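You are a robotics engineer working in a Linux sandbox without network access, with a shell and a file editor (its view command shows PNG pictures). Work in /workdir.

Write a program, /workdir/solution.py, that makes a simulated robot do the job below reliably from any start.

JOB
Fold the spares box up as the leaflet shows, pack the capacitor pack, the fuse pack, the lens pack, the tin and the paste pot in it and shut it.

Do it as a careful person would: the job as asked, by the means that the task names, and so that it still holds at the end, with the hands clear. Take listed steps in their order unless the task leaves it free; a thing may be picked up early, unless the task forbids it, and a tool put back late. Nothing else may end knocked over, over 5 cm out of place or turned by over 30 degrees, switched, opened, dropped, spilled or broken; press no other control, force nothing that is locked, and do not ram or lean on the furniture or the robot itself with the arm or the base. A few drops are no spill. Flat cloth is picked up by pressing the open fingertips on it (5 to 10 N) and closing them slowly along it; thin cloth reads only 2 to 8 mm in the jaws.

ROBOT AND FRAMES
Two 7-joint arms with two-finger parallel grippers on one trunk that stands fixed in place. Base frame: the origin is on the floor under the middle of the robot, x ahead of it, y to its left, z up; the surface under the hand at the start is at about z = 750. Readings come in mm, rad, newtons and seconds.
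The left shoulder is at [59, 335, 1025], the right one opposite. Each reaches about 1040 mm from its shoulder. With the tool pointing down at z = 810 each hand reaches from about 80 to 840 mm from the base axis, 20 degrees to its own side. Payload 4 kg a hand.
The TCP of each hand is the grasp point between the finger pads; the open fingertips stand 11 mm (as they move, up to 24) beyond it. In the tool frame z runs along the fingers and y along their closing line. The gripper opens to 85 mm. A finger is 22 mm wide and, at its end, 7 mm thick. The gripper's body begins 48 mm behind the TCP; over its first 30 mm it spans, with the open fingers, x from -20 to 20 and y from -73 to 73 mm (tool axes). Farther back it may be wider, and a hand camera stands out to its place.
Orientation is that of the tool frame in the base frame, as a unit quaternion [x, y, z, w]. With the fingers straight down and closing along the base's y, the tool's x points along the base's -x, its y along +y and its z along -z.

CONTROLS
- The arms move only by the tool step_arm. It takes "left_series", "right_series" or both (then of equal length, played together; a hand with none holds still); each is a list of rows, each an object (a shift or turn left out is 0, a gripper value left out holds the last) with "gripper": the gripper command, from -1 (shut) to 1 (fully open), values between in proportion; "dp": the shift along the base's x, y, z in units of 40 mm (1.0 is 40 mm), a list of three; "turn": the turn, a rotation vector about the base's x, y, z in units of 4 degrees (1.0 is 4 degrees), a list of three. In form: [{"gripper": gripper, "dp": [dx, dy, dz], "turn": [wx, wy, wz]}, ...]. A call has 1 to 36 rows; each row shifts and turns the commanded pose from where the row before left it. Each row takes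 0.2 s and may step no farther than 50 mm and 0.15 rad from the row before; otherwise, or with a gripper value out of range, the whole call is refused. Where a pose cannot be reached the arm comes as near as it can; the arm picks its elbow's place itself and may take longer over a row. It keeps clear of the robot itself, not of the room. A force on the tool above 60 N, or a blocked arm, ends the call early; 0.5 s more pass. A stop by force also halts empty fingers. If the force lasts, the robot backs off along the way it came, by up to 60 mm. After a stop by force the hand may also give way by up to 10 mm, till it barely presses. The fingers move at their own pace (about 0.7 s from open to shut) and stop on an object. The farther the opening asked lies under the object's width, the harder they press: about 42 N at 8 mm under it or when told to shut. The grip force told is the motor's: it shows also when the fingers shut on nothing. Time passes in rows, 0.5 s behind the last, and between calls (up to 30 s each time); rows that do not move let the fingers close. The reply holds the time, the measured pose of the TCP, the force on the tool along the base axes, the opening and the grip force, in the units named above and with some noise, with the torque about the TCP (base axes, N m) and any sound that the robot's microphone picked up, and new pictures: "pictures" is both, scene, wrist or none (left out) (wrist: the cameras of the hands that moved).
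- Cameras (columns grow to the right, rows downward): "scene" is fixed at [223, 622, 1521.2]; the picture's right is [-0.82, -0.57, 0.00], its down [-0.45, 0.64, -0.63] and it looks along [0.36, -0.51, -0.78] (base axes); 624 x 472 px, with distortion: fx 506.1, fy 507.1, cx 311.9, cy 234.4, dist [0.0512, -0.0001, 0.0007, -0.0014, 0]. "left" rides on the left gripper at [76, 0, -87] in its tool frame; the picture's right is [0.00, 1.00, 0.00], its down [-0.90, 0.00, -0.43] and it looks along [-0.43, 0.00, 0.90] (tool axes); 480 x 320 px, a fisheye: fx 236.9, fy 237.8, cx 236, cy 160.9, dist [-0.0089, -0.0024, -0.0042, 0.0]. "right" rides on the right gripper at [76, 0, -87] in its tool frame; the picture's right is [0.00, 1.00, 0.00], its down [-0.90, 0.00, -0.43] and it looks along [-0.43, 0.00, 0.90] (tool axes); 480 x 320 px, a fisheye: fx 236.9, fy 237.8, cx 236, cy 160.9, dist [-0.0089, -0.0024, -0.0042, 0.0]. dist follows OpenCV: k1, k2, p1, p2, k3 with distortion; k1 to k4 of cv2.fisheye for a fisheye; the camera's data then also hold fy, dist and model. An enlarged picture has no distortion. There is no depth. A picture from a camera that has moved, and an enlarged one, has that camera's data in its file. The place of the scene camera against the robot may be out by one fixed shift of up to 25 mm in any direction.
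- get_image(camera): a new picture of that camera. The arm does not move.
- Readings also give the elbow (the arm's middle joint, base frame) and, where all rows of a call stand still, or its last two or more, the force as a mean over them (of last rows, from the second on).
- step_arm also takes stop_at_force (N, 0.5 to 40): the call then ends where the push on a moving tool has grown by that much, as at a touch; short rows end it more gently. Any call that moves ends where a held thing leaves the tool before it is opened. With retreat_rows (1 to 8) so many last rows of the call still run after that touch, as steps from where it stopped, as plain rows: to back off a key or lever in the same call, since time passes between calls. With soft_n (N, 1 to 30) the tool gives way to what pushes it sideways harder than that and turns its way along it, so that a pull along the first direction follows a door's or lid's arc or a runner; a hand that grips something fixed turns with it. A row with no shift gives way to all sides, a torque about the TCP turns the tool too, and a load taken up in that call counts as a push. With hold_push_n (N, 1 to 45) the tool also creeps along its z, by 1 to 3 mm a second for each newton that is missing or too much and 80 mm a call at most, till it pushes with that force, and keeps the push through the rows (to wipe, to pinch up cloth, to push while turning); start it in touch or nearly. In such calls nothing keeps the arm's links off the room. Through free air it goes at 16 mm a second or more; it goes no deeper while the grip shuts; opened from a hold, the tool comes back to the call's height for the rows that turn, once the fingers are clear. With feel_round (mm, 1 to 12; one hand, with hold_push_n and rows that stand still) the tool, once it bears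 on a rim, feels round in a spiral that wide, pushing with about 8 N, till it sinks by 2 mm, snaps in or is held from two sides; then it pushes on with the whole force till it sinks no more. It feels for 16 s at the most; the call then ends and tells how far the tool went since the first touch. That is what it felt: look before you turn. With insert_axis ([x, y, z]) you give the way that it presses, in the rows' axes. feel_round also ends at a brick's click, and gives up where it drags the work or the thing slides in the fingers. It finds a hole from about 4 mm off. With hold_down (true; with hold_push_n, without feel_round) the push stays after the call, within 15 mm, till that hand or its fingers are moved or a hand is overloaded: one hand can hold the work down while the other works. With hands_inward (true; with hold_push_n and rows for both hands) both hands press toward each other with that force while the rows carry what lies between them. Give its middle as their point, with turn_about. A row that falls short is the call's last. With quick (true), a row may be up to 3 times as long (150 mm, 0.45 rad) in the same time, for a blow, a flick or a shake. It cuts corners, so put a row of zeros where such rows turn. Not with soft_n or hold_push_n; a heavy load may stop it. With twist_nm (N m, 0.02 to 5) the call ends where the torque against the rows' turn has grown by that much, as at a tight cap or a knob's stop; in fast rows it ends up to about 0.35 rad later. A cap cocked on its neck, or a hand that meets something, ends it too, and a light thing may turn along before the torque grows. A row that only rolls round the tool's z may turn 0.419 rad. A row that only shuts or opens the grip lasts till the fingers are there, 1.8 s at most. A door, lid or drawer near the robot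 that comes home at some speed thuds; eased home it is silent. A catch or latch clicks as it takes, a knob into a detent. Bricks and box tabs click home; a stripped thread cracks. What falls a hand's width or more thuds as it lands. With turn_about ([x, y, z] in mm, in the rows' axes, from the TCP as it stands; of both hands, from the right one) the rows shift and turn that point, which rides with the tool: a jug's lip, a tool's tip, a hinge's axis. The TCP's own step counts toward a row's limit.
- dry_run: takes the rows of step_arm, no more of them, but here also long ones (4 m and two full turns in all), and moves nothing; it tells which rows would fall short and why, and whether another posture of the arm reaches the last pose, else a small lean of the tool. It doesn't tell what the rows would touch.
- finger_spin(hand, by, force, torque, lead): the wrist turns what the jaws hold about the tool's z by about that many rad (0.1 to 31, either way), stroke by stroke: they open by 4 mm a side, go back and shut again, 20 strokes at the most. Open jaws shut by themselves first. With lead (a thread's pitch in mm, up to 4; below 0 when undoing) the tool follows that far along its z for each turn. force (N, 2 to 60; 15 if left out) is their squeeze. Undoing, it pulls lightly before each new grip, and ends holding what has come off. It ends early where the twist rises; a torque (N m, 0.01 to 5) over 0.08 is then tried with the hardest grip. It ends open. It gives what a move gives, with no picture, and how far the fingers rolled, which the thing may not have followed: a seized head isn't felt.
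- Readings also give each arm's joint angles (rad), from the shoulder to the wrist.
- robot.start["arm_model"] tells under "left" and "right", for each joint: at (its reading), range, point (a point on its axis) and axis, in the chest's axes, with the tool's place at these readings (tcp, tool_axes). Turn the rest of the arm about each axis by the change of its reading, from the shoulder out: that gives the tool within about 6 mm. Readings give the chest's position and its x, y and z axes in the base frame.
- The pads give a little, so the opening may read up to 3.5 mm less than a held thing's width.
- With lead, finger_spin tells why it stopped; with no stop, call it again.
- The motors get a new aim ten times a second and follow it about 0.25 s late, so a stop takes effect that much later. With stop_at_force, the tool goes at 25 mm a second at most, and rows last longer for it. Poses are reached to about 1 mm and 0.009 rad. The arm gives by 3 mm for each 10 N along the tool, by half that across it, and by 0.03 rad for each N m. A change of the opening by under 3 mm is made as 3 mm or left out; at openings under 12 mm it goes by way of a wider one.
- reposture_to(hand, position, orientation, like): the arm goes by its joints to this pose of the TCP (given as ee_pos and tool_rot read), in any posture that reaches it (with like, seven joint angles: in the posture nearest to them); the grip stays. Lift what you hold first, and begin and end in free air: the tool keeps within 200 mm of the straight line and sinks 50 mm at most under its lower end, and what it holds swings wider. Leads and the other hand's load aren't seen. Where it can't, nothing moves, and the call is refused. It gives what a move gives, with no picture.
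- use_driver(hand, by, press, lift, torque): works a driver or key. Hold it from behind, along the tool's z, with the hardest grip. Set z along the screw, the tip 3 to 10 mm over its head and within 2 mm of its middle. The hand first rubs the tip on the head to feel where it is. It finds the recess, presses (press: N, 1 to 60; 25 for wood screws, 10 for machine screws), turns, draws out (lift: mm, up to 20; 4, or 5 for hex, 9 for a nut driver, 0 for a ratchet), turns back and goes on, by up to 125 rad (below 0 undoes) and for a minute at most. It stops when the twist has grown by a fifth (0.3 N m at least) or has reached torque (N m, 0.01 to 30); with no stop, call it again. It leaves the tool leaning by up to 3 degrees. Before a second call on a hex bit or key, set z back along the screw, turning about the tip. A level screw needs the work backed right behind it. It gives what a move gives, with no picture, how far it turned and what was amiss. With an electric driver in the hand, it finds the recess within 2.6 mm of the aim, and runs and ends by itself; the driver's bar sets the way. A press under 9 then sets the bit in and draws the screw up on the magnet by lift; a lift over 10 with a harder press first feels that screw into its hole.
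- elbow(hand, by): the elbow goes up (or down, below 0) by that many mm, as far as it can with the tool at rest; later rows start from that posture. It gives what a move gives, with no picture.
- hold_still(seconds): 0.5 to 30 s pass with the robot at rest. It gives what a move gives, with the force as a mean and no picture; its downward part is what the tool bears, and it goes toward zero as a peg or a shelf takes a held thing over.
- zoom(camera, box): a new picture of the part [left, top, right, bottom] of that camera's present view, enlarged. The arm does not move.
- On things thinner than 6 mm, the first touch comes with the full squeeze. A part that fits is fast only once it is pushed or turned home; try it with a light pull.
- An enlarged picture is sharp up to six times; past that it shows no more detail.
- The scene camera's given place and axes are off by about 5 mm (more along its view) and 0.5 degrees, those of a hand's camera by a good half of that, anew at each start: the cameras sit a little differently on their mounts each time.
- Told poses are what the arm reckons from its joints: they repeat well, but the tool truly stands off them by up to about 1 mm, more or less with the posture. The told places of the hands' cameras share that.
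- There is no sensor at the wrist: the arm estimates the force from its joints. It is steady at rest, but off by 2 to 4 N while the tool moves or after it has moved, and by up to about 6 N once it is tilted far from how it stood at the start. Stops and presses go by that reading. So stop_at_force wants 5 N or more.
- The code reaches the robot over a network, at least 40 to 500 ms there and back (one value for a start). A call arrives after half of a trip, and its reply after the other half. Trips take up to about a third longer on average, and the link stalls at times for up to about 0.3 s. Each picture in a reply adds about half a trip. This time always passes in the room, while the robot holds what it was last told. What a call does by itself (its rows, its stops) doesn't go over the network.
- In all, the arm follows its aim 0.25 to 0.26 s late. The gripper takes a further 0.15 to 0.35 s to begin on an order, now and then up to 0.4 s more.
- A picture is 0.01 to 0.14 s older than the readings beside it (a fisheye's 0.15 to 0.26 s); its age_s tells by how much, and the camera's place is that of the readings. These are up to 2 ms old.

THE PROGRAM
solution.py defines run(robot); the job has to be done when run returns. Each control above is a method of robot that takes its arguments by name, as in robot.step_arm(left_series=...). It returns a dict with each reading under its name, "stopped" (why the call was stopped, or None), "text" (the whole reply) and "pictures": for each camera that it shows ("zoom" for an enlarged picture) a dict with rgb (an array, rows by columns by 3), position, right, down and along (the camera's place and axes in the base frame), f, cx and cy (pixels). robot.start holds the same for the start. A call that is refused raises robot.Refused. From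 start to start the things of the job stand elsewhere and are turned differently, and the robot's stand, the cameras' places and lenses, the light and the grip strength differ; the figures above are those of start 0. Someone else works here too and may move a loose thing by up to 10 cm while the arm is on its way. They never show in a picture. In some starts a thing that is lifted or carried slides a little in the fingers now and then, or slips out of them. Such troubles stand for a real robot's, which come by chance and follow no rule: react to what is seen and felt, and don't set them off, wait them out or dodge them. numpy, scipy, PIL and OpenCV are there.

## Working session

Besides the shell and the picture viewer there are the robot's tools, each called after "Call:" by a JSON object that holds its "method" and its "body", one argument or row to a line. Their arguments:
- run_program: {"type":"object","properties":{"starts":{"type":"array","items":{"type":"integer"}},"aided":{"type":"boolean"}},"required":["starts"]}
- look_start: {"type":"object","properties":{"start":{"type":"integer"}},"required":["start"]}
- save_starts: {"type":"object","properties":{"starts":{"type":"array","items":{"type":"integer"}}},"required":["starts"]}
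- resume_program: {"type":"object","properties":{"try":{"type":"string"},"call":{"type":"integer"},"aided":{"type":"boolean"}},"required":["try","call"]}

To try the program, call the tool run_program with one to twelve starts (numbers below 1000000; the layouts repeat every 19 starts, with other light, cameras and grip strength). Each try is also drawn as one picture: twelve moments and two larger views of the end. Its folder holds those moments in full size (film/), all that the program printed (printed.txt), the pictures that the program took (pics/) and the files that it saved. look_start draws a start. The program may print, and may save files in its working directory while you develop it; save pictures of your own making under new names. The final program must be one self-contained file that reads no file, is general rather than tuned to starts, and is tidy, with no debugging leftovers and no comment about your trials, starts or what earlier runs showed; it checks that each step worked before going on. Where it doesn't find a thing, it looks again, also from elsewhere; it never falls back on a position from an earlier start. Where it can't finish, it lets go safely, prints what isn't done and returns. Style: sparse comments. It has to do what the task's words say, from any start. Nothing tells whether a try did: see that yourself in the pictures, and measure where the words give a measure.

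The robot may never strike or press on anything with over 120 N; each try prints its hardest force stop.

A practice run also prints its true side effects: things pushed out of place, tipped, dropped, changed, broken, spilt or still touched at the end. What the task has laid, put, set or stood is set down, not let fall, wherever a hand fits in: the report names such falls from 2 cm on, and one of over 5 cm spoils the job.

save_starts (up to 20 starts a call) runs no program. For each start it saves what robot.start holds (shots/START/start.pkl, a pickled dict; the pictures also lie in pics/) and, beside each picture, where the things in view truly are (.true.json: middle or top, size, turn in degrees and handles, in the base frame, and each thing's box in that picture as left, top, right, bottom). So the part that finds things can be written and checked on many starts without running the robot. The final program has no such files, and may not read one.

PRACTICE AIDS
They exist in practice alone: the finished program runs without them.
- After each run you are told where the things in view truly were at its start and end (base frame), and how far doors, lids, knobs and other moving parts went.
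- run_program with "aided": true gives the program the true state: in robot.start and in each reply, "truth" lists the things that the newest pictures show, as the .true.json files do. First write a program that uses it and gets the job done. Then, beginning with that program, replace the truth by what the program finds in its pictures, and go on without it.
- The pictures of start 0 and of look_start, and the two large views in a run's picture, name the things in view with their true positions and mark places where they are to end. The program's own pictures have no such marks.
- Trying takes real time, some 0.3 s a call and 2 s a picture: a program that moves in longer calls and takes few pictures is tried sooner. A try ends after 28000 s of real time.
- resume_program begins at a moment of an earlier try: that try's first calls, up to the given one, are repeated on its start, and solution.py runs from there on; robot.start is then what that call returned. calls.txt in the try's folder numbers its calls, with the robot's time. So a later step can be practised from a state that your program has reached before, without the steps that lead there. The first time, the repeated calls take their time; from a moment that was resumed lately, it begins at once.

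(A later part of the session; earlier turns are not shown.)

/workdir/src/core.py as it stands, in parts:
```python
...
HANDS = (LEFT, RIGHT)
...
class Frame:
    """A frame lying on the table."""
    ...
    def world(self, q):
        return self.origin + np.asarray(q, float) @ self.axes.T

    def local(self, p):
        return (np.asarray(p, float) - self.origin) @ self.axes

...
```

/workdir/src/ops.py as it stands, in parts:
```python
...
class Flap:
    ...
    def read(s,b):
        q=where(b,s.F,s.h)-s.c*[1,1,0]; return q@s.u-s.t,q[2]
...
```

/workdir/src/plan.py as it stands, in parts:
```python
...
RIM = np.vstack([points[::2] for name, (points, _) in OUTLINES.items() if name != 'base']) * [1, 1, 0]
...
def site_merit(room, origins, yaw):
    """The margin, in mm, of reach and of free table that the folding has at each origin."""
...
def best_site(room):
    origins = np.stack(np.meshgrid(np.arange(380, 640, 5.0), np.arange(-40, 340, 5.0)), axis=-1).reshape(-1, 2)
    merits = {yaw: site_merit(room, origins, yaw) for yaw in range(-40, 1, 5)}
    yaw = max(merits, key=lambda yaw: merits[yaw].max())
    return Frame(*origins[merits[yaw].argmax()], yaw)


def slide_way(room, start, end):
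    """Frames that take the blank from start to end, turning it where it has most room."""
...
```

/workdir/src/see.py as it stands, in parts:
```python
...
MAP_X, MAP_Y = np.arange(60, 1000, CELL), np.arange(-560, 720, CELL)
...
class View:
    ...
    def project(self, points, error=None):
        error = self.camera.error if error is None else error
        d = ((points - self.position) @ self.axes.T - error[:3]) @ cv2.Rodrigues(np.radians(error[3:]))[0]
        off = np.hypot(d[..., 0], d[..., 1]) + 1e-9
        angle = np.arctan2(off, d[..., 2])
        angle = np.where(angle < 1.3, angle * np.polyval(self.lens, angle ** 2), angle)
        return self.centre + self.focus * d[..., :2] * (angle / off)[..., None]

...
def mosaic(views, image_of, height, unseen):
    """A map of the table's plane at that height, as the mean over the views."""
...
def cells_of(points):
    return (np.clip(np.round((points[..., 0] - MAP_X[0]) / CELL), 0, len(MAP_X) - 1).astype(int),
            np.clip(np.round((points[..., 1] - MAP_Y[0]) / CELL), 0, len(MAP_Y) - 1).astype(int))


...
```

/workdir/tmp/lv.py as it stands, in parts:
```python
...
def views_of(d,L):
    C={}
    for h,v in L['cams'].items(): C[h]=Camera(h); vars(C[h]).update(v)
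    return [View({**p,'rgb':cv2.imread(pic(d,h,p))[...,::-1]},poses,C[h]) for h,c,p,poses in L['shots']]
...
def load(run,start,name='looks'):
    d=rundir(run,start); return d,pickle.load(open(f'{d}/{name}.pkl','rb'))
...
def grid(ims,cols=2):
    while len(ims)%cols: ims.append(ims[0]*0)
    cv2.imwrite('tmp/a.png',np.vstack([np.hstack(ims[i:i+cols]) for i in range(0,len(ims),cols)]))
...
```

View /workdir/tmp/a.png

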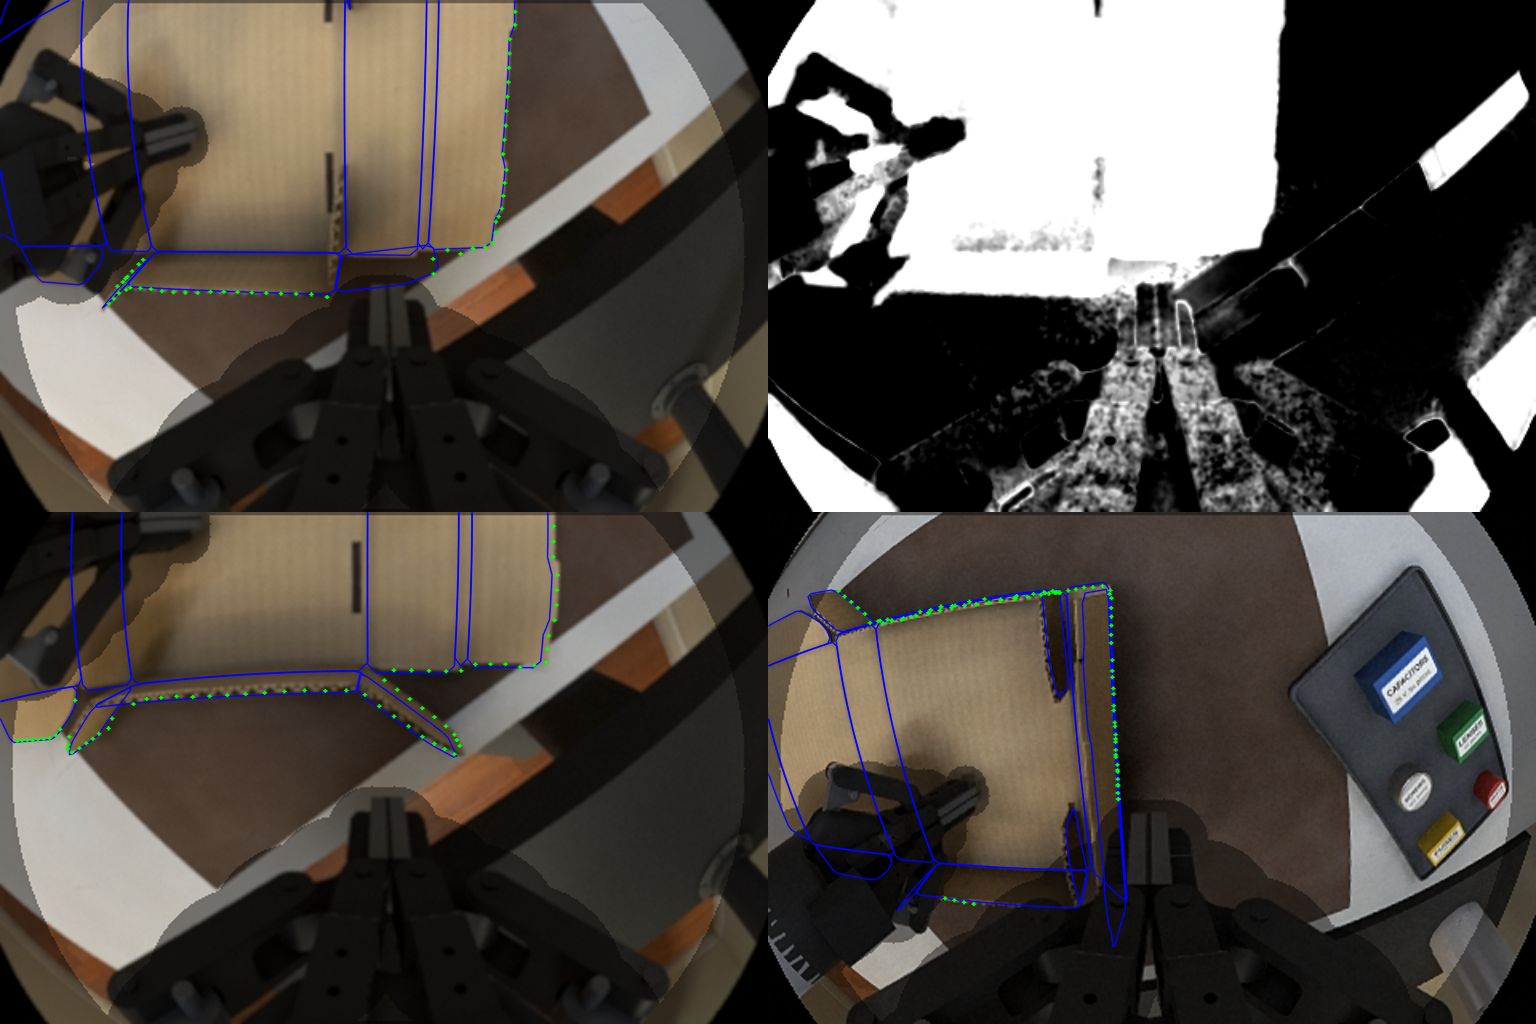

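```bash
cd /workdir; cat > tmp/t1.py <<'E'
exec(open('tmp/lv.py').read().split("if __name__")[0])
ims=[]
for s in (2,9,11,12):
    d,D=load(41,s)
    for h in HANDS:
        c=D[0]['cams'][h]; V=[v for v in views_of(d,D[0]) if v.camera.hand==h]
        print(s,h,c['heel'],V[0].project(V[0].heel),V[0].project(V[0].heel,np.zeros(6)),c['error'][:3],np.round(c['error'][3:],2).tolist(),np.round(c['gain'],2).tolist())
        m=np.mean([v.rgb for v in V],axis=0)[170:250,200:280]; im=cv2.resize(np.uint8((m[...,::-1]*2.5).clip(0,255)),None,fx=3,fy=3,interpolation=cv2.INTER_CUBIC)
        if c['heel'] is not None: cv2.circle(im,tuple(int(x) for x in (c['heel']-[200,170]+.5)*3),2,(0,0,255),-1)
        ims.append(im)
    e=[(L['shots'][0][0][0] if len(L['shots'])==1 else str(len(L['shots'])),Frame(*L['true'][0]).local([*L['post'][0][:2],0])[:2]) for L in D if L['true'][0]]
    for k in 'lr26': 
        a=[x for n,x in e if n==k]
        if a: print('   ',k,len(a),np.median(a,axis=0),np.std(a,axis=0))
grid(ims,4)
E
python3 tmp/t1.py
```

```text
2 left [236.7 225.9] [236.3 225.6] [235.4 227.3] [-0.9 -0.5 -2.7] [-0.27, 0.34, 0.01] [0.9200000166893005, 1.0, 1.100000023841858]
2 right [234.6 229.3] [238.9 229.5] [238.6 225.8] [ 0.1 -0.7  3.3] [-0.03, -0.08, 0.18] [0.9300000071525574, 1.0, 1.090000033378601]
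    l 3 [-0.5 -0.2] [0.2 0.3]
    r 11 [ 1.6 -0.2] [1.3 0.5]
    2 6 [ 1.  -0.1] [0.4 0.4]
    6 4 [ 1.2 -0.5] [0.6 0.6]
9 left [239.6 223.9] [239.5 223.3] [235.8 226.7] [-1.1  1.  -0.6] [-0.13, -0.04, 0.9] [0.9100000262260437, 1.0, 1.1100000143051147]
9 right [237.9 232.1] [237.7 231.3] [233.9 224.4] [-0.9 -2.2  3. ] [-0.05, -0.27, 0.43] [0.9599999785423279, 1.0, 1.0399999618530273]
    l 2 [ 0.8 -1.5] [0.2 1. ]
    r 11 [-1.2  0.1] [1.7 0.5]
    2 8 [-0.9 -0. ] [0.6 0.8]
    6 6 [-1.6 -0.6] [0.2 0.3]
11 left [234.7 229.1] [234.5 229.1] [235.7 227.5] [ 0.6 -1.8 -2.4] [-0.22, 0.0, 0.17] [0.9200000166893005, 1.0, 1.100000023841858]
11 right [242.8 216.2] [244.8 214.6] [238.5 225.5] [ -3.6   0.3 -13. ] [-0.65, 0.27, -0.33] [0.9200000166893005, 1.0, 1.090000033378601]
    l 4 [-0.8 -1.1] [0.9 0.6]
    r 4 [ 2.  -3.6] [0.5 0.1]
    2 5 [ 0.  -1.6] [1.1 1.5]
    6 3 [ 0.6 -0.9] [0.2 0.3]
12 left [235.6 224.1] [235.5 224.8] [236.  227.9] [-0.   2.2  3.7] [-0.07, 0.06, -0.36] [0.8600000143051147, 1.0, 1.1399999856948853]
12 right [233.6 232.8] [233.6 231.3] [235.9 224.5] [ 0.3 -2.8  1.3] [-0.13, 0.32, -0.33] [0.8799999952316284, 1.0, 1.1399999856948853]
    l 3 [ 0.4 -0.5] [0.2 1.7]
    r 6 [ 1.  -1.4] [2.4 0.4]
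    2 7 [ 0.5 -1.4] [0.7 0.5]
    6 5 [ 0.1 -3.1] [0.5 1.6]
```

View /workdir/tmp/a.png

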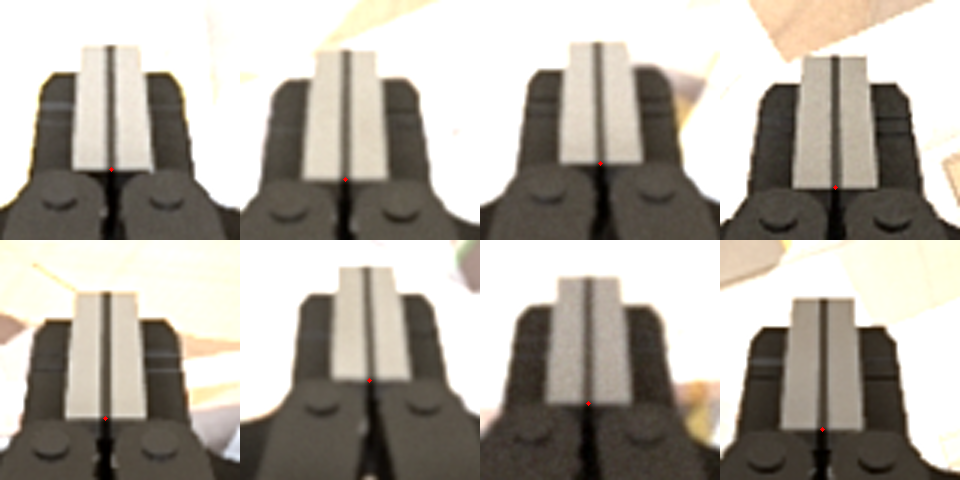

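```bash
cd /workdir; cat > tmp/t2.py <<'E'
exec(open('tmp/lv.py').read().split("if __name__")[0])
d,D=load(41,12); print([(i,L['truth']['black parts tray']['centre'][:2]) for i,L in enumerate(D[:8]) if 'black parts tray' in L['truth']])
R=pickle.load(open(d+'/room.pkl','rb')); room=R['room']; G=best_site(room); F=Frame(*D[3]['post'][0]); way=slide_way(room,F,G)
print(R['far'],G.origin,G.yaw,site_merit(room,G.origin,G.yaw),[int(room[cells_of(f.world(RIM))].min()) for f in [F]+way])
V=views_of(d,D[0]); rgb=np.stack([mosaic(V,lambda v:v.rgb[...,k],0,0) for k in (2,1,0)],-1); rgb[room<=0]*=[1,.5,.5]
im=cv2.resize(rgb.clip(0,255).astype(np.uint8),None,fx=2.5,fy=2.5)
for f,col in ((way[3],(0,200,0)),(way[5],(200,200,0)),(way[7],(0,200,200)),(G,(0,0,255))):
    for p in f.world(np.vstack([RIM])): cv2.circle(im,(int((p[1]-MAP_Y[0])/2),int((p[0]-MAP_X[0])/2)),1,col,-1)
cv2.imwrite('tmp/a.png',im[::-1,::-1])
E
python3 tmp/t2.py
```

```text
[(0, [542.0, -180.0])]
690.0 [445. 125. 750.] -40.0 24.637403585835386 [10, -7, -15, -5, -5, -5, 10, 20, 5, 10, 5, -5, 5]
```

View /workdir/tmp/a.png

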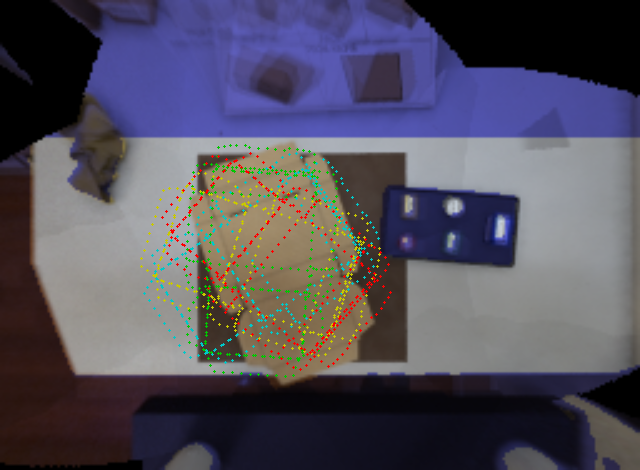

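```bash
cd /workdir && cat mk.sh && wc -l src/*.py && cat src/core.py
```

```text
#!/bin/bash
# mk.sh [final] [extra files]
cd /workdir; F="src/core.py src/see.py src/plan.py src/things.py src/fold.py src/job.py"
if [ "$1" = final ]; then cat $F > solution.py; else cat $F src/dev.py "$@" > solution.py; fi
python3 -m py_compile solution.py
   279 src/core.py
   237 src/core_old.py
   252 src/core_v2.py
    93 src/dev.py
    43 src/dev_old.py
   238 src/fold.py
   118 src/fold_old.py
   276 src/job.py
   110 src/lib0.py
   102 src/lib1.py
    62 src/ops.py
    51 src/plan.py
   290 src/see.py
   286 src/see_v2.py
     0 src/things.py
  2437 total
import itertools
import re
from functools import partial

import cv2
import numpy as np
from scipy.spatial.transform import Rotation

LEFT, RIGHT = 'left', 'right'
HANDS = (LEFT, RIGHT)
OTHER = {LEFT: RIGHT, RIGHT: LEFT}
MIRROR = {LEFT: 1, RIGHT: -1}
TABLE = 750.0
UP = np.array([0.0, 0.0, 1.0])
DOWN = Rotation.from_quat([1, 0, 0, 0])
SHOULDER = {LEFT: np.array([59.0, 335.0, 1025.0]), RIGHT: np.array([59.0, -335.0, 1025.0])}
UPPER_ARM, FOREARM, WRIST_TO_TCP = 420.8, 314.4, 309.5
FINGER = 11.0  # half the width of a finger
GIVE = 0.6  # mm that a fingertip yields sideways for each newton


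class Trouble(Exception):
    pass


def sin(a):
    return np.sin(np.radians(a))


def cos(a):
    return np.cos(np.radians(a))


def heading(a):
    return np.array([cos(a), sin(a), 0.0])


def bearing(v):
    return np.degrees(np.arctan2(v[1], v[0]))


def wrap(a):
    return (a + 180) % 360 - 180


def turn_z(a):
    return Rotation.from_euler('z', a, degrees=True)


class Frame:
    """A frame lying on the table."""

    def __init__(self, x, y, yaw):
        self.origin = np.array([x, y, TABLE], float)
        self.yaw = float(yaw)
        self.axes = turn_z(yaw).as_matrix()

    def world(self, q):
        return self.origin + np.asarray(q, float) @ self.axes.T

    def local(self, p):
        return (np.asarray(p, float) - self.origin) @ self.axes

    def place(self, s):
        return np.array([*self.world(s[:3]), s[3] + self.yaw, *(self.axes[:2, :2] @ s[4:6]), s[6]])


WORLD = Frame(0, 0, 0)

# A hand pose is [fingertip x, y, z, bearing of its camera, lean of the hand along x, y, opening].


def tip_length(opening):
    return np.sqrt(57.5 ** 2 - (opening / 2 - 5.5) ** 2) - 33


def rotation_of(s):
    return Rotation.from_rotvec(np.radians([-s[5], s[4], 0])) * turn_z(s[3]) * DOWN


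def tcp_of(s):
    return s[:3] - rotation_of(s).apply([0, 0, tip_length(s[6])])


def pose(point, camera=0, lean=(0, 0), opening=0.0):
    return np.array([*point, camera, lean[0], lean[1], opening], float)


def on_edge(point, camera, toward, lean, upper=False):
    """Shut fingers leaning toward a bearing, with the lower or the upper edge of their end at the point."""
    half = FINGER * abs(cos(camera - toward)) + 4 * abs(sin(camera - toward))
    offset = half * (cos(lean) * heading(toward) - sin(lean) * UP)
    return pose(point + (offset if upper else -offset), camera, lean * heading(toward))


def moved(s, shift=(0, 0, 0), opening=None):
    s = s.copy()
    s[:3] += shift
    if opening is not None:
        s[6] = opening
    return s


def at_height(s, z):
    return moved(s, (z - s[2]) * UP)


def wrist_of(s):
    return tcp_of(s) - rotation_of(s).apply([0, 0, WRIST_TO_TCP])


def unwind(hand, s):
    """The same pose, its camera bearing counted on the turn that the wrist can make."""
    s = s.copy()
    radial = bearing(wrist_of(s) - SHOULDER[hand])
    s[3] = radial + wrap(s[3] - radial)
    return s


def rows_between(a, b, speed, spin):
    turn = abs(b[3] - a[3]) + np.linalg.norm(b[4:6] - a[4:6])
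    return max(1, int(np.ceil(max(np.linalg.norm(tcp_of(b) - tcp_of(a)) / speed, turn / spin) - 1e-6)))


def posture(hand, s):
    """Joint angles in degrees and the elbow's place, with the elbow straight up."""
    d = wrist_of(s) - SHOULDER[hand]
    span = np.clip(np.linalg.norm(d), 120, UPPER_ARM + FOREARM - 0.1)
    bend = np.degrees(np.arccos((span ** 2 - UPPER_ARM ** 2 - FOREARM ** 2) / (2 * UPPER_ARM * FOREARM)))
    tilt = np.degrees(np.arctan2(np.hypot(d[0], d[1]), d[2]) - np.arctan2(FOREARM * sin(bend), UPPER_ARM + FOREARM * cos(bend)))
    forearm = Rotation.from_euler('ZY', [bearing(d), tilt + bend], degrees=True)
    wrist = (forearm.inv() * rotation_of(s) * turn_z(180)).as_euler('ZYZ', degrees=True)
    elbow = SHOULDER[hand] + UPPER_ARM * (heading(bearing(d)) * sin(tilt) + UP * cos(tilt))
    return np.array([-bearing(d), tilt, 0, bend, *wrist]) * MIRROR[hand] ** np.arange(1, 8), elbow


# Balls round a finger: how far out from the tool's axis, how much farther for each mm of opening, how far behind the tip, radius.
FINGER_BALLS = np.array([(4, 0.5, 6, 14), (4, 0.5, 22, 14), (12, 0.5, 40, 20), (22, 0.5, 58, 22), (32, 0.35, 76, 23), (38, 0.1, 95, 23)])
BODY_BALLS = np.array([(80, 0, 129, 35), (50, 0, 140, 28)] + [(0, 0, back, 46) for back in range(130, 340, 40)], float)


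def balls(hand, s):
    """Centres and radii of balls that cover the hand and its arm."""
    fingers = [(0, side * (out + gain * s[6]), back, radius) for out, gain, back, radius in FINGER_BALLS for side in (-1, 1)]
    body = BODY_BALLS + [0, 0, tip_length(s[6]) - tip_length(0), 0]
    own = np.vstack([fingers, body])
    elbow, wrist = posture(hand, s)[1], wrist_of(s)
    arm = [wrist + t * (elbow - wrist) for t in np.linspace(0.17, 1, 6)] + [elbow + t * (SHOULDER[hand] - elbow) for t in (0.2, 0.4, 0.6)]
    return np.vstack([s[:3] + rotation_of(s).apply(own[:, :3] * [1, 1, -1]), arm]), np.concatenate([own[:, 3], [52] * len(arm)])


def clearance(poses):
    (a, ra), (b, rb) = (balls(h, poses[h]) for h in HANDS)
    return (np.linalg.norm(a[:, None] - b, axis=2) - ra[:, None] - rb).min()


def narrowest(ways):
    """The least clearance while both hands go through their lists of poses."""
    stages = np.array([ways[h] for h in HANDS]).transpose(1, 0, 2)
    return min(clearance(dict(zip(HANDS, a + t * (b - a)))) for a, b in zip(stages, stages[1:])
               for t in np.linspace(0, 1, 2 + int(np.abs(b - a).max() / 30)))


def ease(hand, s):
    """About how many mm a pose lies inside what the arm can do."""
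    span = np.linalg.norm(wrist_of(s) - SHOULDER[hand])
    return min(700 - span, span - 260, 3 * (170 - abs(posture(hand, s)[0][6])), np.hypot(s[0], s[1]) - 270)


PARKED = {LEFT: pose((380, 490, TABLE + 250)), RIGHT: pose((380, -360, TABLE + 250))}


class Arms:
    def __init__(self, robot):
        self.robot = robot
        self.settled = True
        self.reading = robot.start
        self.goal = {}
        for hand in HANDS:
            s = self.measured(hand, 0)
            roll = np.degrees(self.reading[hand + '_joint angles'][6])
            self.goal[hand] = self.measured(hand, bearing(wrist_of(s) - SHOULDER[hand]) - MIRROR[hand] * roll)

    def take(self, reply):
        if 'left_ee_pos' in reply:
            self.reading = reply
        return reply

    def measured(self, hand, near=None):
        near = self.goal[hand][3] if near is None else near
        rot = Rotation.from_quat(self.reading[hand + '_tool_rot'])
        opening = float(np.clip(self.opening(hand), 0, 85))
        up = -rot.apply(UP)
        side = np.hypot(up[0], up[1])
        lean = up[:2] / max(side, 1e-9) * np.degrees(np.arctan2(side, up[2]))
        upright = Rotation.from_rotvec(np.radians([lean[1], -lean[0], 0])) * rot
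        camera = near + wrap(bearing(upright.apply([1, 0, 0])) - near)
        tip = np.array(self.reading[hand + '_ee_pos']) - up * tip_length(opening)
        return np.array([*tip, camera, *lean, opening])

    def opening(self, hand):
        return self.reading[hand + '_grip_width']

    def force(self, hand):
        return np.array(self.reading[hand + '_contact_force'], float)

    def resync(self, hand):
        s = self.measured(hand)
        tcp = tcp_of(s)
        s[6] = self.goal[hand][6]
        self.goal[hand] = moved(s, tcp - tcp_of(s))

    def move(self, ways, speed=40, spin=7.5, **options):
        """Takes each hand through its list of poses; speed in mm and spin in degrees a row."""
        count = max(len(way) for way in ways.values())
        ways = {h: [unwind(h, s) for s in way + way[-1:] * (count - len(way))] for h, way in ways.items()}
        done = misses = 0
        while True:
            paths, progress = {h: [self.goal[h]] for h in ways}, [done]
            while progress[-1] < count and len(progress) <= 36:
                left = max(rows_between(paths[h][-1], ways[h][progress[-1]], speed, spin) for h in ways)
                for h, path in paths.items():
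                    path.append(path[-1] + (ways[h][progress[-1]] - path[-1]) / left)
                progress.append(progress[-1] + (left == 1))
            series = {h + '_series': self.rows(path) for h, path in paths.items()}
            reply = self.take(self.robot.step_arm(**series, **options))
            self.settled = False
            short = {h: int(row) for h, row in re.findall(r'(left|right) hand out of reach[^\n]*?row (\d+)', reply['text'])}
            last = min([*short.values(), len(progress) - 1])
            done, misses = progress[last], misses + bool(short)
            for h, path in paths.items():
                self.goal[h] = path[last]
                if reply['stopped'] or h in short:
                    self.resync(h)
            if misses > 3:
                raise Trouble('a pose is out of reach')
            if reply['stopped'] and 'stop_at_force' not in options:
                raise Trouble(reply['stopped'])
            if reply['stopped'] or done == count:
                return reply

    @staticmethod
    def rows(path):
        rows = []
        for a, b in zip(path, path[1:]):
            rows.append({'dp': list((tcp_of(b) - tcp_of(a)) / 40),
                         'turn': list(np.degrees((rotation_of(b) * rotation_of(a).inv()).as_rotvec()) / 4),
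                         'gripper': float(np.clip(b[6] / 42.5 - 1, -1, 1))})
        return rows

    def go(self, hand, *way, **options):
        return self.move({hand: list(way)}, **options)

    def travel(self, targets, height):
        """Up, across and down; a hand that would be in the other's way waits at its parking place."""
        def aloft(hand, s):
            return unwind(hand, at_height(s, max(s[2], TABLE + height)))

        best = (-np.inf, None)
        for detour in ((), (LEFT,), (RIGHT,), HANDS):
            ways = {}
            for h, target in targets.items():
                start, end = aloft(h, self.goal[h]), aloft(h, target)
                middle = [PARKED[h]] * 2 if h in detour else [start, end]
                ways[h] = [start, *middle, end]
            gap = min(10, narrowest({h: ways.get(h, [self.goal[h]] * 4) for h in HANDS}))
            if gap > best[0] + 2:
                best = (gap, ways)
        return self.move({h: [*way, targets[h]] for h, way in best[1].items()})

    def wait(self, seconds):
        self.settled = True
        return self.take(self.robot.hold_still(seconds=seconds))

    def look(self, hand):
        if not self.settled:
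            self.wait(0.5)
        picture = self.take(self.robot.get_image(camera=hand))['pictures'][hand]
        return picture, {h: self.measured(h) for h in HANDS}
```

```bash
cd /workdir && cat src/see.py
```

```text
# ---------------------------------------------------------------- the blank, in its own frame: x along the front, y toward the lid

BASE_X, BASE_Y, WALL, THICK = 101.5, 71.5, 45.0, 3.0
LID_END, TUCK = 249.5, 37.0


def strip(y0, y1, half0, half1):
    return [(-half0, y0), (half0, y0), (half1, y1), (-half1, y1)]


INNER_EDGE = [(96, -165), (74, -165), (73, -168), (40, -168), (39, -165)]
# name: parent, a point of the crease, the bearing from the crease into the panel, outline
PANELS = {
    'base': ('table', (0, 71.5), -90, strip(-BASE_Y, BASE_Y, BASE_X, BASE_X)),
    'front wall': ('base', (0, -71.5), -90, strip(-71.5, -116.5, 102.5, 102.5)),
    'wall top': ('front wall', (0, -116.5), -90, strip(-116.5, -123.3, 98, 98)),
    'inner wall': ('wall top', (0, -123.3), -90, [(98.5, -123.3), *INNER_EDGE, *[(-x, y) for x, y in INNER_EDGE[::-1]], (-98.5, -123.3)]),
    'back wall': ('base', (0, 71.5), 90, strip(71.5, 116.5, 101.5, 101.5)),
    'lid': ('back wall', (0, 116.5), 90, strip(116.5, LID_END, 97, 97)),
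    'flap': ('lid', (0, LID_END), 90, strip(LID_END, LID_END + TUCK, 92, 80.5)),
}
for _side in (-1, 1):
    for _name, _parent, _crease, _out, _outline in (
            ('side', 'base', (101.5, 0), 90 - 90 * _side, [(101.5, -68.5), (146.5, -68.5), (146.5, 68.5), (101.5, 68.5)]),
            ('front ear', ('side', _side), (124, -68), -90, [(104.5, -68), (144.5, -68), (144.5, -106), (135, -126), (104.5, -126)]),
            ('back ear', ('side', _side), (124, 68), 90, [(104.5, 68), (144.5, 68), (144.5, 102), (135, 121.5), (104.5, 121.5)]),
            ('wing', 'lid', (97, 214), 90 - 90 * _side,
             [(97, 123), (105, 124), (115, 133), (125, 148), (133.5, 163), (133.5, 229), (97, 245)])):
        PANELS[_name, _side] = (_parent, (_side * _crease[0], _crease[1]), _out, [(_side * x, y) for x, y in _outline])


def along_outline(outline, step=9):
    """Points along an outline, and the direction of the outline at each."""
    corners = np.array([(*p, THICK / 2) for p in outline])
    points, directions = [], []
    for a, b in zip(corners, np.roll(corners, -1, axis=0)):
        length = np.linalg.norm(b - a)
        count = int(np.ceil(length / step))
        points += [a + (b - a) * (i + 0.5) / count for i in range(count)]
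        directions += [(b - a) / length] * count
    return np.array(points), np.array(directions)


OUTLINES = {name: along_outline(panel[3]) for name, panel in PANELS.items()}


def placements(frame, angles):
    """For each panel, the matrix and offset that take its flat points into the room."""
    placed = {'table': (frame.axes, frame.origin)}
    for name, (parent, crease, out, _) in PANELS.items():
        axes, origin = placed[parent]
        hinge = np.array([*crease, THICK / 2])
        fold = cv2.Rodrigues(heading(out - 90) * np.radians(angles.get(name, 0)))[0]
        placed[name] = (axes @ fold, origin + axes @ (hinge - fold @ hinge))
    return placed


def carry(placement, points):
    return points @ placement[0].T + placement[1]


# ---------------------------------------------------------------- pictures

PAD_HEEL = np.array([11, 0, -36.6])
CELL = 5.0
MAP_X, MAP_Y = np.arange(60, 1000, CELL), np.arange(-560, 720, CELL)


def sample(image, pixels):
    flat = pixels.reshape(-1, 2).astype(np.float32)
    padded = np.resize(flat, (len(flat) // 256 + 1, 256, 2))
    values = cv2.remap(image, padded, None, cv2.INTER_LINEAR)
    return values.reshape(-1, *image.shape[2:])[:len(flat)].reshape(*pixels.shape[:-1], *image.shape[2:])


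def ramp(value, zero, one):
    return np.clip((value - zero) / (one - zero), 0, 1)


def tints(rgb, blur):
    """How much redder than green, how much greener than blue, and how bright each pixel is."""
    level = np.log(cv2.GaussianBlur(rgb, (0, 0), blur) + 3)
    return level[..., 0] - level[..., 1], level[..., 1] - level[..., 2], np.exp(level[..., 1])


class Camera:
    """What has been learnt of a hand camera: its error of place and its colour cast."""

    def __init__(self, hand):
        self.hand = hand
        self.error = np.zeros(6)
        self.gain = self.heel = None

    def balance(self, pictures):
        rgb = np.vstack([p['rgb'] for p in pictures]).astype(np.float32)
        red, yellow, light = tints(rgb, 1.5)
        pale = (np.abs(red - 0.08) < 0.2) & (np.abs(yellow - 0.06) < 0.17) & (light > 0.5 * np.percentile(light, 95)) & (rgb.max(axis=2) < 250)
        white = np.median(rgb[pale], axis=0) if pale.sum() > 2000 else np.ones(3, np.float32)
        self.gain = white[1] / white

    def find_heel(self, pictures):
        """The pixel where the gap between the shut pads ends: a mark whose place on the tool is known."""
        light = np.log(np.mean([p['rgb'] for p in pictures], axis=(0, 3)) + 10).astype(np.float32)
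        pads = np.zeros((21, 33), np.float32)
        pads[:14, 3:30], pads[:14, 15:18] = 1, [0.6, 0, 0.6]
        left, top = int(pictures[0]['cx']) - 50, int(pictures[0]['cy']) + 25
        match = cv2.matchTemplate(light[top:top + 80, left:left + 100], cv2.GaussianBlur(pads, (0, 0), 0.8), cv2.TM_CCOEFF_NORMED)
        _, score, _, corner = cv2.minMaxLoc(cv2.resize(match, None, fx=8, fy=8, interpolation=cv2.INTER_CUBIC))
        self.heel = (np.array(corner) - 3.5) / 8 + [left + 16, top + 13.5] if score > 0.6 else None


class View:
    def __init__(self, picture, poses, camera):
        self.camera = camera
        self.position = np.array(picture['position'], float)
        self.axes = np.array([picture[key] for key in ('right', 'down', 'along')], float)
        self.focus = np.array([picture['f'], picture['fy']])
        self.centre = np.array([picture['cx'], picture['cy']])
        self.lens = [*picture['dist'][3::-1], 1]
        self.rgb = picture['rgb'].astype(np.float32) * camera.gain
        self.red, self.yellow, self.light = tints(self.rgb, 1.0)
        self.card = (ramp(self.yellow - 0.7 * self.red, 0.04, 0.11) * ramp(self.red, 0.03, 0.08) * ramp(self.red, 0.45, 0.35)
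                     * ramp(self.yellow, 0.95, 0.75) * ramp(self.light, 20, 35))
        self.clear = self.unhidden(poses)
        self.heel = poses[camera.hand][:3] + rotation_of(poses[camera.hand]).apply(PAD_HEEL)

    def project(self, points, error=None):
        error = self.camera.error if error is None else error
        d = ((points - self.position) @ self.axes.T - error[:3]) @ cv2.Rodrigues(np.radians(error[3:]))[0]
        off = np.hypot(d[..., 0], d[..., 1]) + 1e-9
        angle = np.arctan2(off, d[..., 2])
        angle = np.where(angle < 1.3, angle * np.polyval(self.lens, angle ** 2), angle)
        return self.centre + self.focus * d[..., :2] * (angle / off)[..., None]

    def unhidden(self, poses):
        mask = np.zeros(self.light.shape, np.uint8)
        cv2.circle(mask, tuple(int(c) for c in self.centre), int(0.97 * self.focus[0]), 1, -1)
        mask[:2], mask[-2:], mask[:, :2], mask[:, -2:] = 0, 0, 0, 0
        for hand in HANDS:
            centres, radii = balls(hand, poses[hand])
            for pixel, distance, radius in zip(self.project(centres), np.linalg.norm(centres - self.position, axis=1), radii):
                if distance > 1.8 * radius:
                    cv2.circle(mask, (int(pixel[0]), int(pixel[1])), int(1.1 * self.focus[0] * np.arcsin(radius / distance)), 0, -1)
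        return mask.astype(np.float32)

    def shadow(self, placed):
        """The pixels that the card covers when its panels lie as placed."""
        mask = np.zeros(self.light.shape, np.uint8)
        for name, (points, _) in OUTLINES.items():
            for face in (-THICK / 2, THICK / 2):
                cv2.fillPoly(mask, [(self.project(carry(placed[name], points + face * UP)) * 16).astype(np.int32)], 1, shift=4)
        return mask.astype(np.float32)

    def edges(self, placed, reach):
        """Points of the card's silhouette, each with its normal and the pixel where that edge is seen."""
        shadow, found, expected = self.shadow(placed), {}, 0
        steps = np.arange(-reach - 3, reach + 3.1, 0.5)
        for name, (points, directions) in OUTLINES.items():
            at = self.project(carry(placed[name], points))
            normal = (self.project(carry(placed[name], points + directions)) - at) @ [[0, 1], [-1, 0]]
            normal /= np.linalg.norm(normal, axis=1, keepdims=True) + 1e-9
            normal *= np.sign(np.sum(normal * (at - at.mean(axis=0)), axis=1, keepdims=True))
            top = np.sum((self.project(carry(placed[name], points + THICK / 2 * UP)) - at) * normal, axis=1)
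            points = points + np.where(top > 0, 0.5, -0.2)[:, None] * THICK * UP
            at = self.project(carry(placed[name], points))
            line = at[:, None] + steps[:, None] * normal[:, None]
            covered = sample(shadow, line)
            keep = ((covered[:, steps >= 3].max(axis=1) < 0.5) & (covered[:, np.abs(steps + 2.5) < 1].min(axis=1) > 0.5)
                    & (sample(self.clear, line).min(axis=1) > 0.99))
            if not keep.any():
                continue
            expected += keep.sum()
            card, colour = sample(self.card, line[keep]), sample(self.rgb, line[keep])
            drop = card[:, :-12] - card[:, 12:]
            slope = np.linalg.norm(colour[:, 7:-5] - colour[:, 5:-7], axis=2)
            peak = np.argmax(slope * (drop > 0.5), axis=1)
            near = np.abs(np.arange(slope.shape[1]) - peak[:, None]) <= 3
            weight = near * slope ** 2 + 1e-9
            offset = weight @ steps[6:-6] / weight.sum(axis=1)
            seen = drop[np.arange(len(peak)), peak] > 0.5
            if seen.any():
                found[name] = (points[keep][seen], normal[keep][seen], (at[keep] + offset[:, None] * normal[keep])[seen])
        return found, expected


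def mosaic(views, image_of, height, unseen):
    """A map of the table's plane at that height, as the mean over the views."""
    grid = np.stack([*np.meshgrid(MAP_X, MAP_Y, indexing='ij'), np.full((len(MAP_X), len(MAP_Y)), TABLE + height)], axis=-1)
    total, weight = 1e-3 * unseen, 1e-3
    for view in views:
        pixels = view.project(grid)
        steep = ((view.position[2] - TABLE) / np.linalg.norm(grid - view.position, axis=2)) ** 4 * sample(view.clear, pixels)
        total, weight = total + steep * sample(image_of(view).astype(np.float32), pixels), weight + steep
    return total / weight


def search(views, angles, yaws):
    """The pose, on a coarse grid, at which most of the card's panels lie on card-coloured pixels."""
    placed = placements(WORLD, angles)
    points = np.vstack([carry(placed[name], p[::3] + 0.08 * (p.mean(axis=0) - p[::3])) for name, (p, _) in OUTLINES.items()])
    heights = np.round((points[:, 2] - TABLE) / 14) * 14
    layers = {h: np.pad(cv2.blur(mosaic(views, lambda v: v.card, h, 0.6), (2, 2)), 70).astype(np.float32) for h in set(heights)}
    best = (-1, None)
    for yaw in yaws:
        cells = np.round(turn_z(yaw).apply(points)[:, :2] / CELL).astype(int) + 70
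        score = sum(layers[h][i:i + len(MAP_X), j:j + len(MAP_Y)] for h, (i, j) in zip(heights, cells)) / len(points)
        i, j = np.unravel_index(score.argmax(), score.shape)
        if score[i, j] > best[0]:
            best = (score[i, j], Frame(MAP_X[i], MAP_Y[j], yaw))
    return best[1]


def fit(views, frame, angles, cameras=(), reaches=(12, 6, 3), drift=8):
    """Fits the pose, the folded creases and the cameras' errors to the silhouettes.

    Returns the pose, the angles and the share of the silhouette that was found where it then belongs."""
    start = np.concatenate([frame.origin[:2], [frame.yaw], list(angles.values()), *[c.error for c in cameras]])
    doubt = np.concatenate([[drift, drift, drift / 3], [4] * len(angles), [3, 3, 3, 0.3, 0.3, 0.3] * len(cameras)])

    def unpack(x):
        errors = dict(zip(cameras, x[3 + len(angles):].reshape(-1, 6)))
        return Frame(*x[:3]), dict(zip(angles, x[3:])), errors

    def misses(x):
        frame, angles, errors = unpack(x)
        placed, parts = placements(frame, angles), [np.zeros(0)]
        for view, (found, _) in zip(views, edges):
            if found:
                points = np.vstack([carry(placed[name], edge[0]) for name, edge in found.items()])
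                normals, pixels = (np.vstack([edge[k] for edge in found.values()]) for k in (1, 2))
                parts.append(np.sum((view.project(points, errors.get(view.camera)) - pixels) * normals, axis=1))
            if view.camera in errors and view.camera.heel is not None:
                parts.append(np.tile(view.project(view.heel, errors[view.camera]) - view.camera.heel, 60))
        return np.concatenate(parts)

    x = start.copy()
    for reach in reaches:
        edges = [view.edges(placements(*unpack(x)[:2]), reach) for view in views]
        for _ in range(3):
            miss = misses(x)
            slopes = np.array([(misses(x + step) - miss) / 0.05 for step in 0.05 * np.eye(len(x))])
            weighted = slopes / (1 + (miss / (0.3 * reach)) ** 2)
            x = x - np.linalg.solve(weighted @ slopes.T + np.diag(doubt ** -2.0), weighted @ miss + (x - start) / doubt ** 2)
        for camera, error in unpack(x)[2].items():
            camera.error = error
    return *unpack(x)[:2], np.sum(np.abs(misses(x)) < 2) / max(40, sum(count for _, count in edges))


def likeliest(views, frame, angles, choices):
    """The angles, as expected or changed by one of the choices, at which the card best covers what is card-coloured."""
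    def cover(choice):
        placed = placements(frame, {**angles, **choice})
        surprise = sum(abs(angle - angles.get(name, 0)) for name, angle in choice.items())
        return sum(np.sum((v.card - 0.5) * v.clear * v.shadow(placed)) for v in views) - 2 * surprise

    return {**angles, **max([{}, *choices], key=cover)}


def sweep(name, low, high):
    return [{name: angle} for angle in range(low, high + 1, 7)]


def on_table(view):
    pale = (np.abs(view.red) < 0.12) & (np.abs(view.yellow) < 0.16) & (view.clear > 0)
    return pale & (view.light > 0.5 * np.percentile(view.light[pale], 80)) if pale.any() else pale


def on_mat(view):
    return (np.abs(view.red - 0.22) < 0.11) & (np.abs(view.yellow - 0.14) < 0.13) & (view.card < 0.3) & (view.light > 25)


def cells_of(points):
    return (np.clip(np.round((points[..., 0] - MAP_X[0]) / CELL), 0, len(MAP_X) - 1).astype(int),
            np.clip(np.round((points[..., 1] - MAP_Y[0]) / CELL), 0, len(MAP_Y) - 1).astype(int))


def free_room(views, frame, angles):
    """A map of the distance to the nearest thing that is not bare table, and the x of the mat's far edge.

    The leaflet stands behind the mat and is as pale as the table, so nothing beyond that edge counts as free."""
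    mat = mosaic(views, on_mat, 0, 0)
    blank = mosaic(views, lambda v: cv2.dilate(v.shadow(placements(frame, angles)), np.ones((9, 9))), 0, 0)
    blocked = cv2.medianBlur(np.uint8((mat + mosaic(views, on_table, 0, 0) < 0.5) & (blank < 0.5)), 3)
    blocked = cv2.morphologyEx(blocked, cv2.MORPH_OPEN, np.ones((2, 2)))
    rows = np.flatnonzero(cv2.morphologyEx(np.uint8(mat > 0.7), cv2.MORPH_OPEN, np.ones((4, 4))).sum(axis=1) > 5)
    far = MAP_X[rows[-1]] if len(rows) else MAP_X[-1]
    blocked[MAP_X > far + 30] = 1
    return CELL * (cv2.distanceTransform(1 - blocked, cv2.DIST_L2, 5) - cv2.distanceTransform(blocked, cv2.DIST_L2, 5)), far
```

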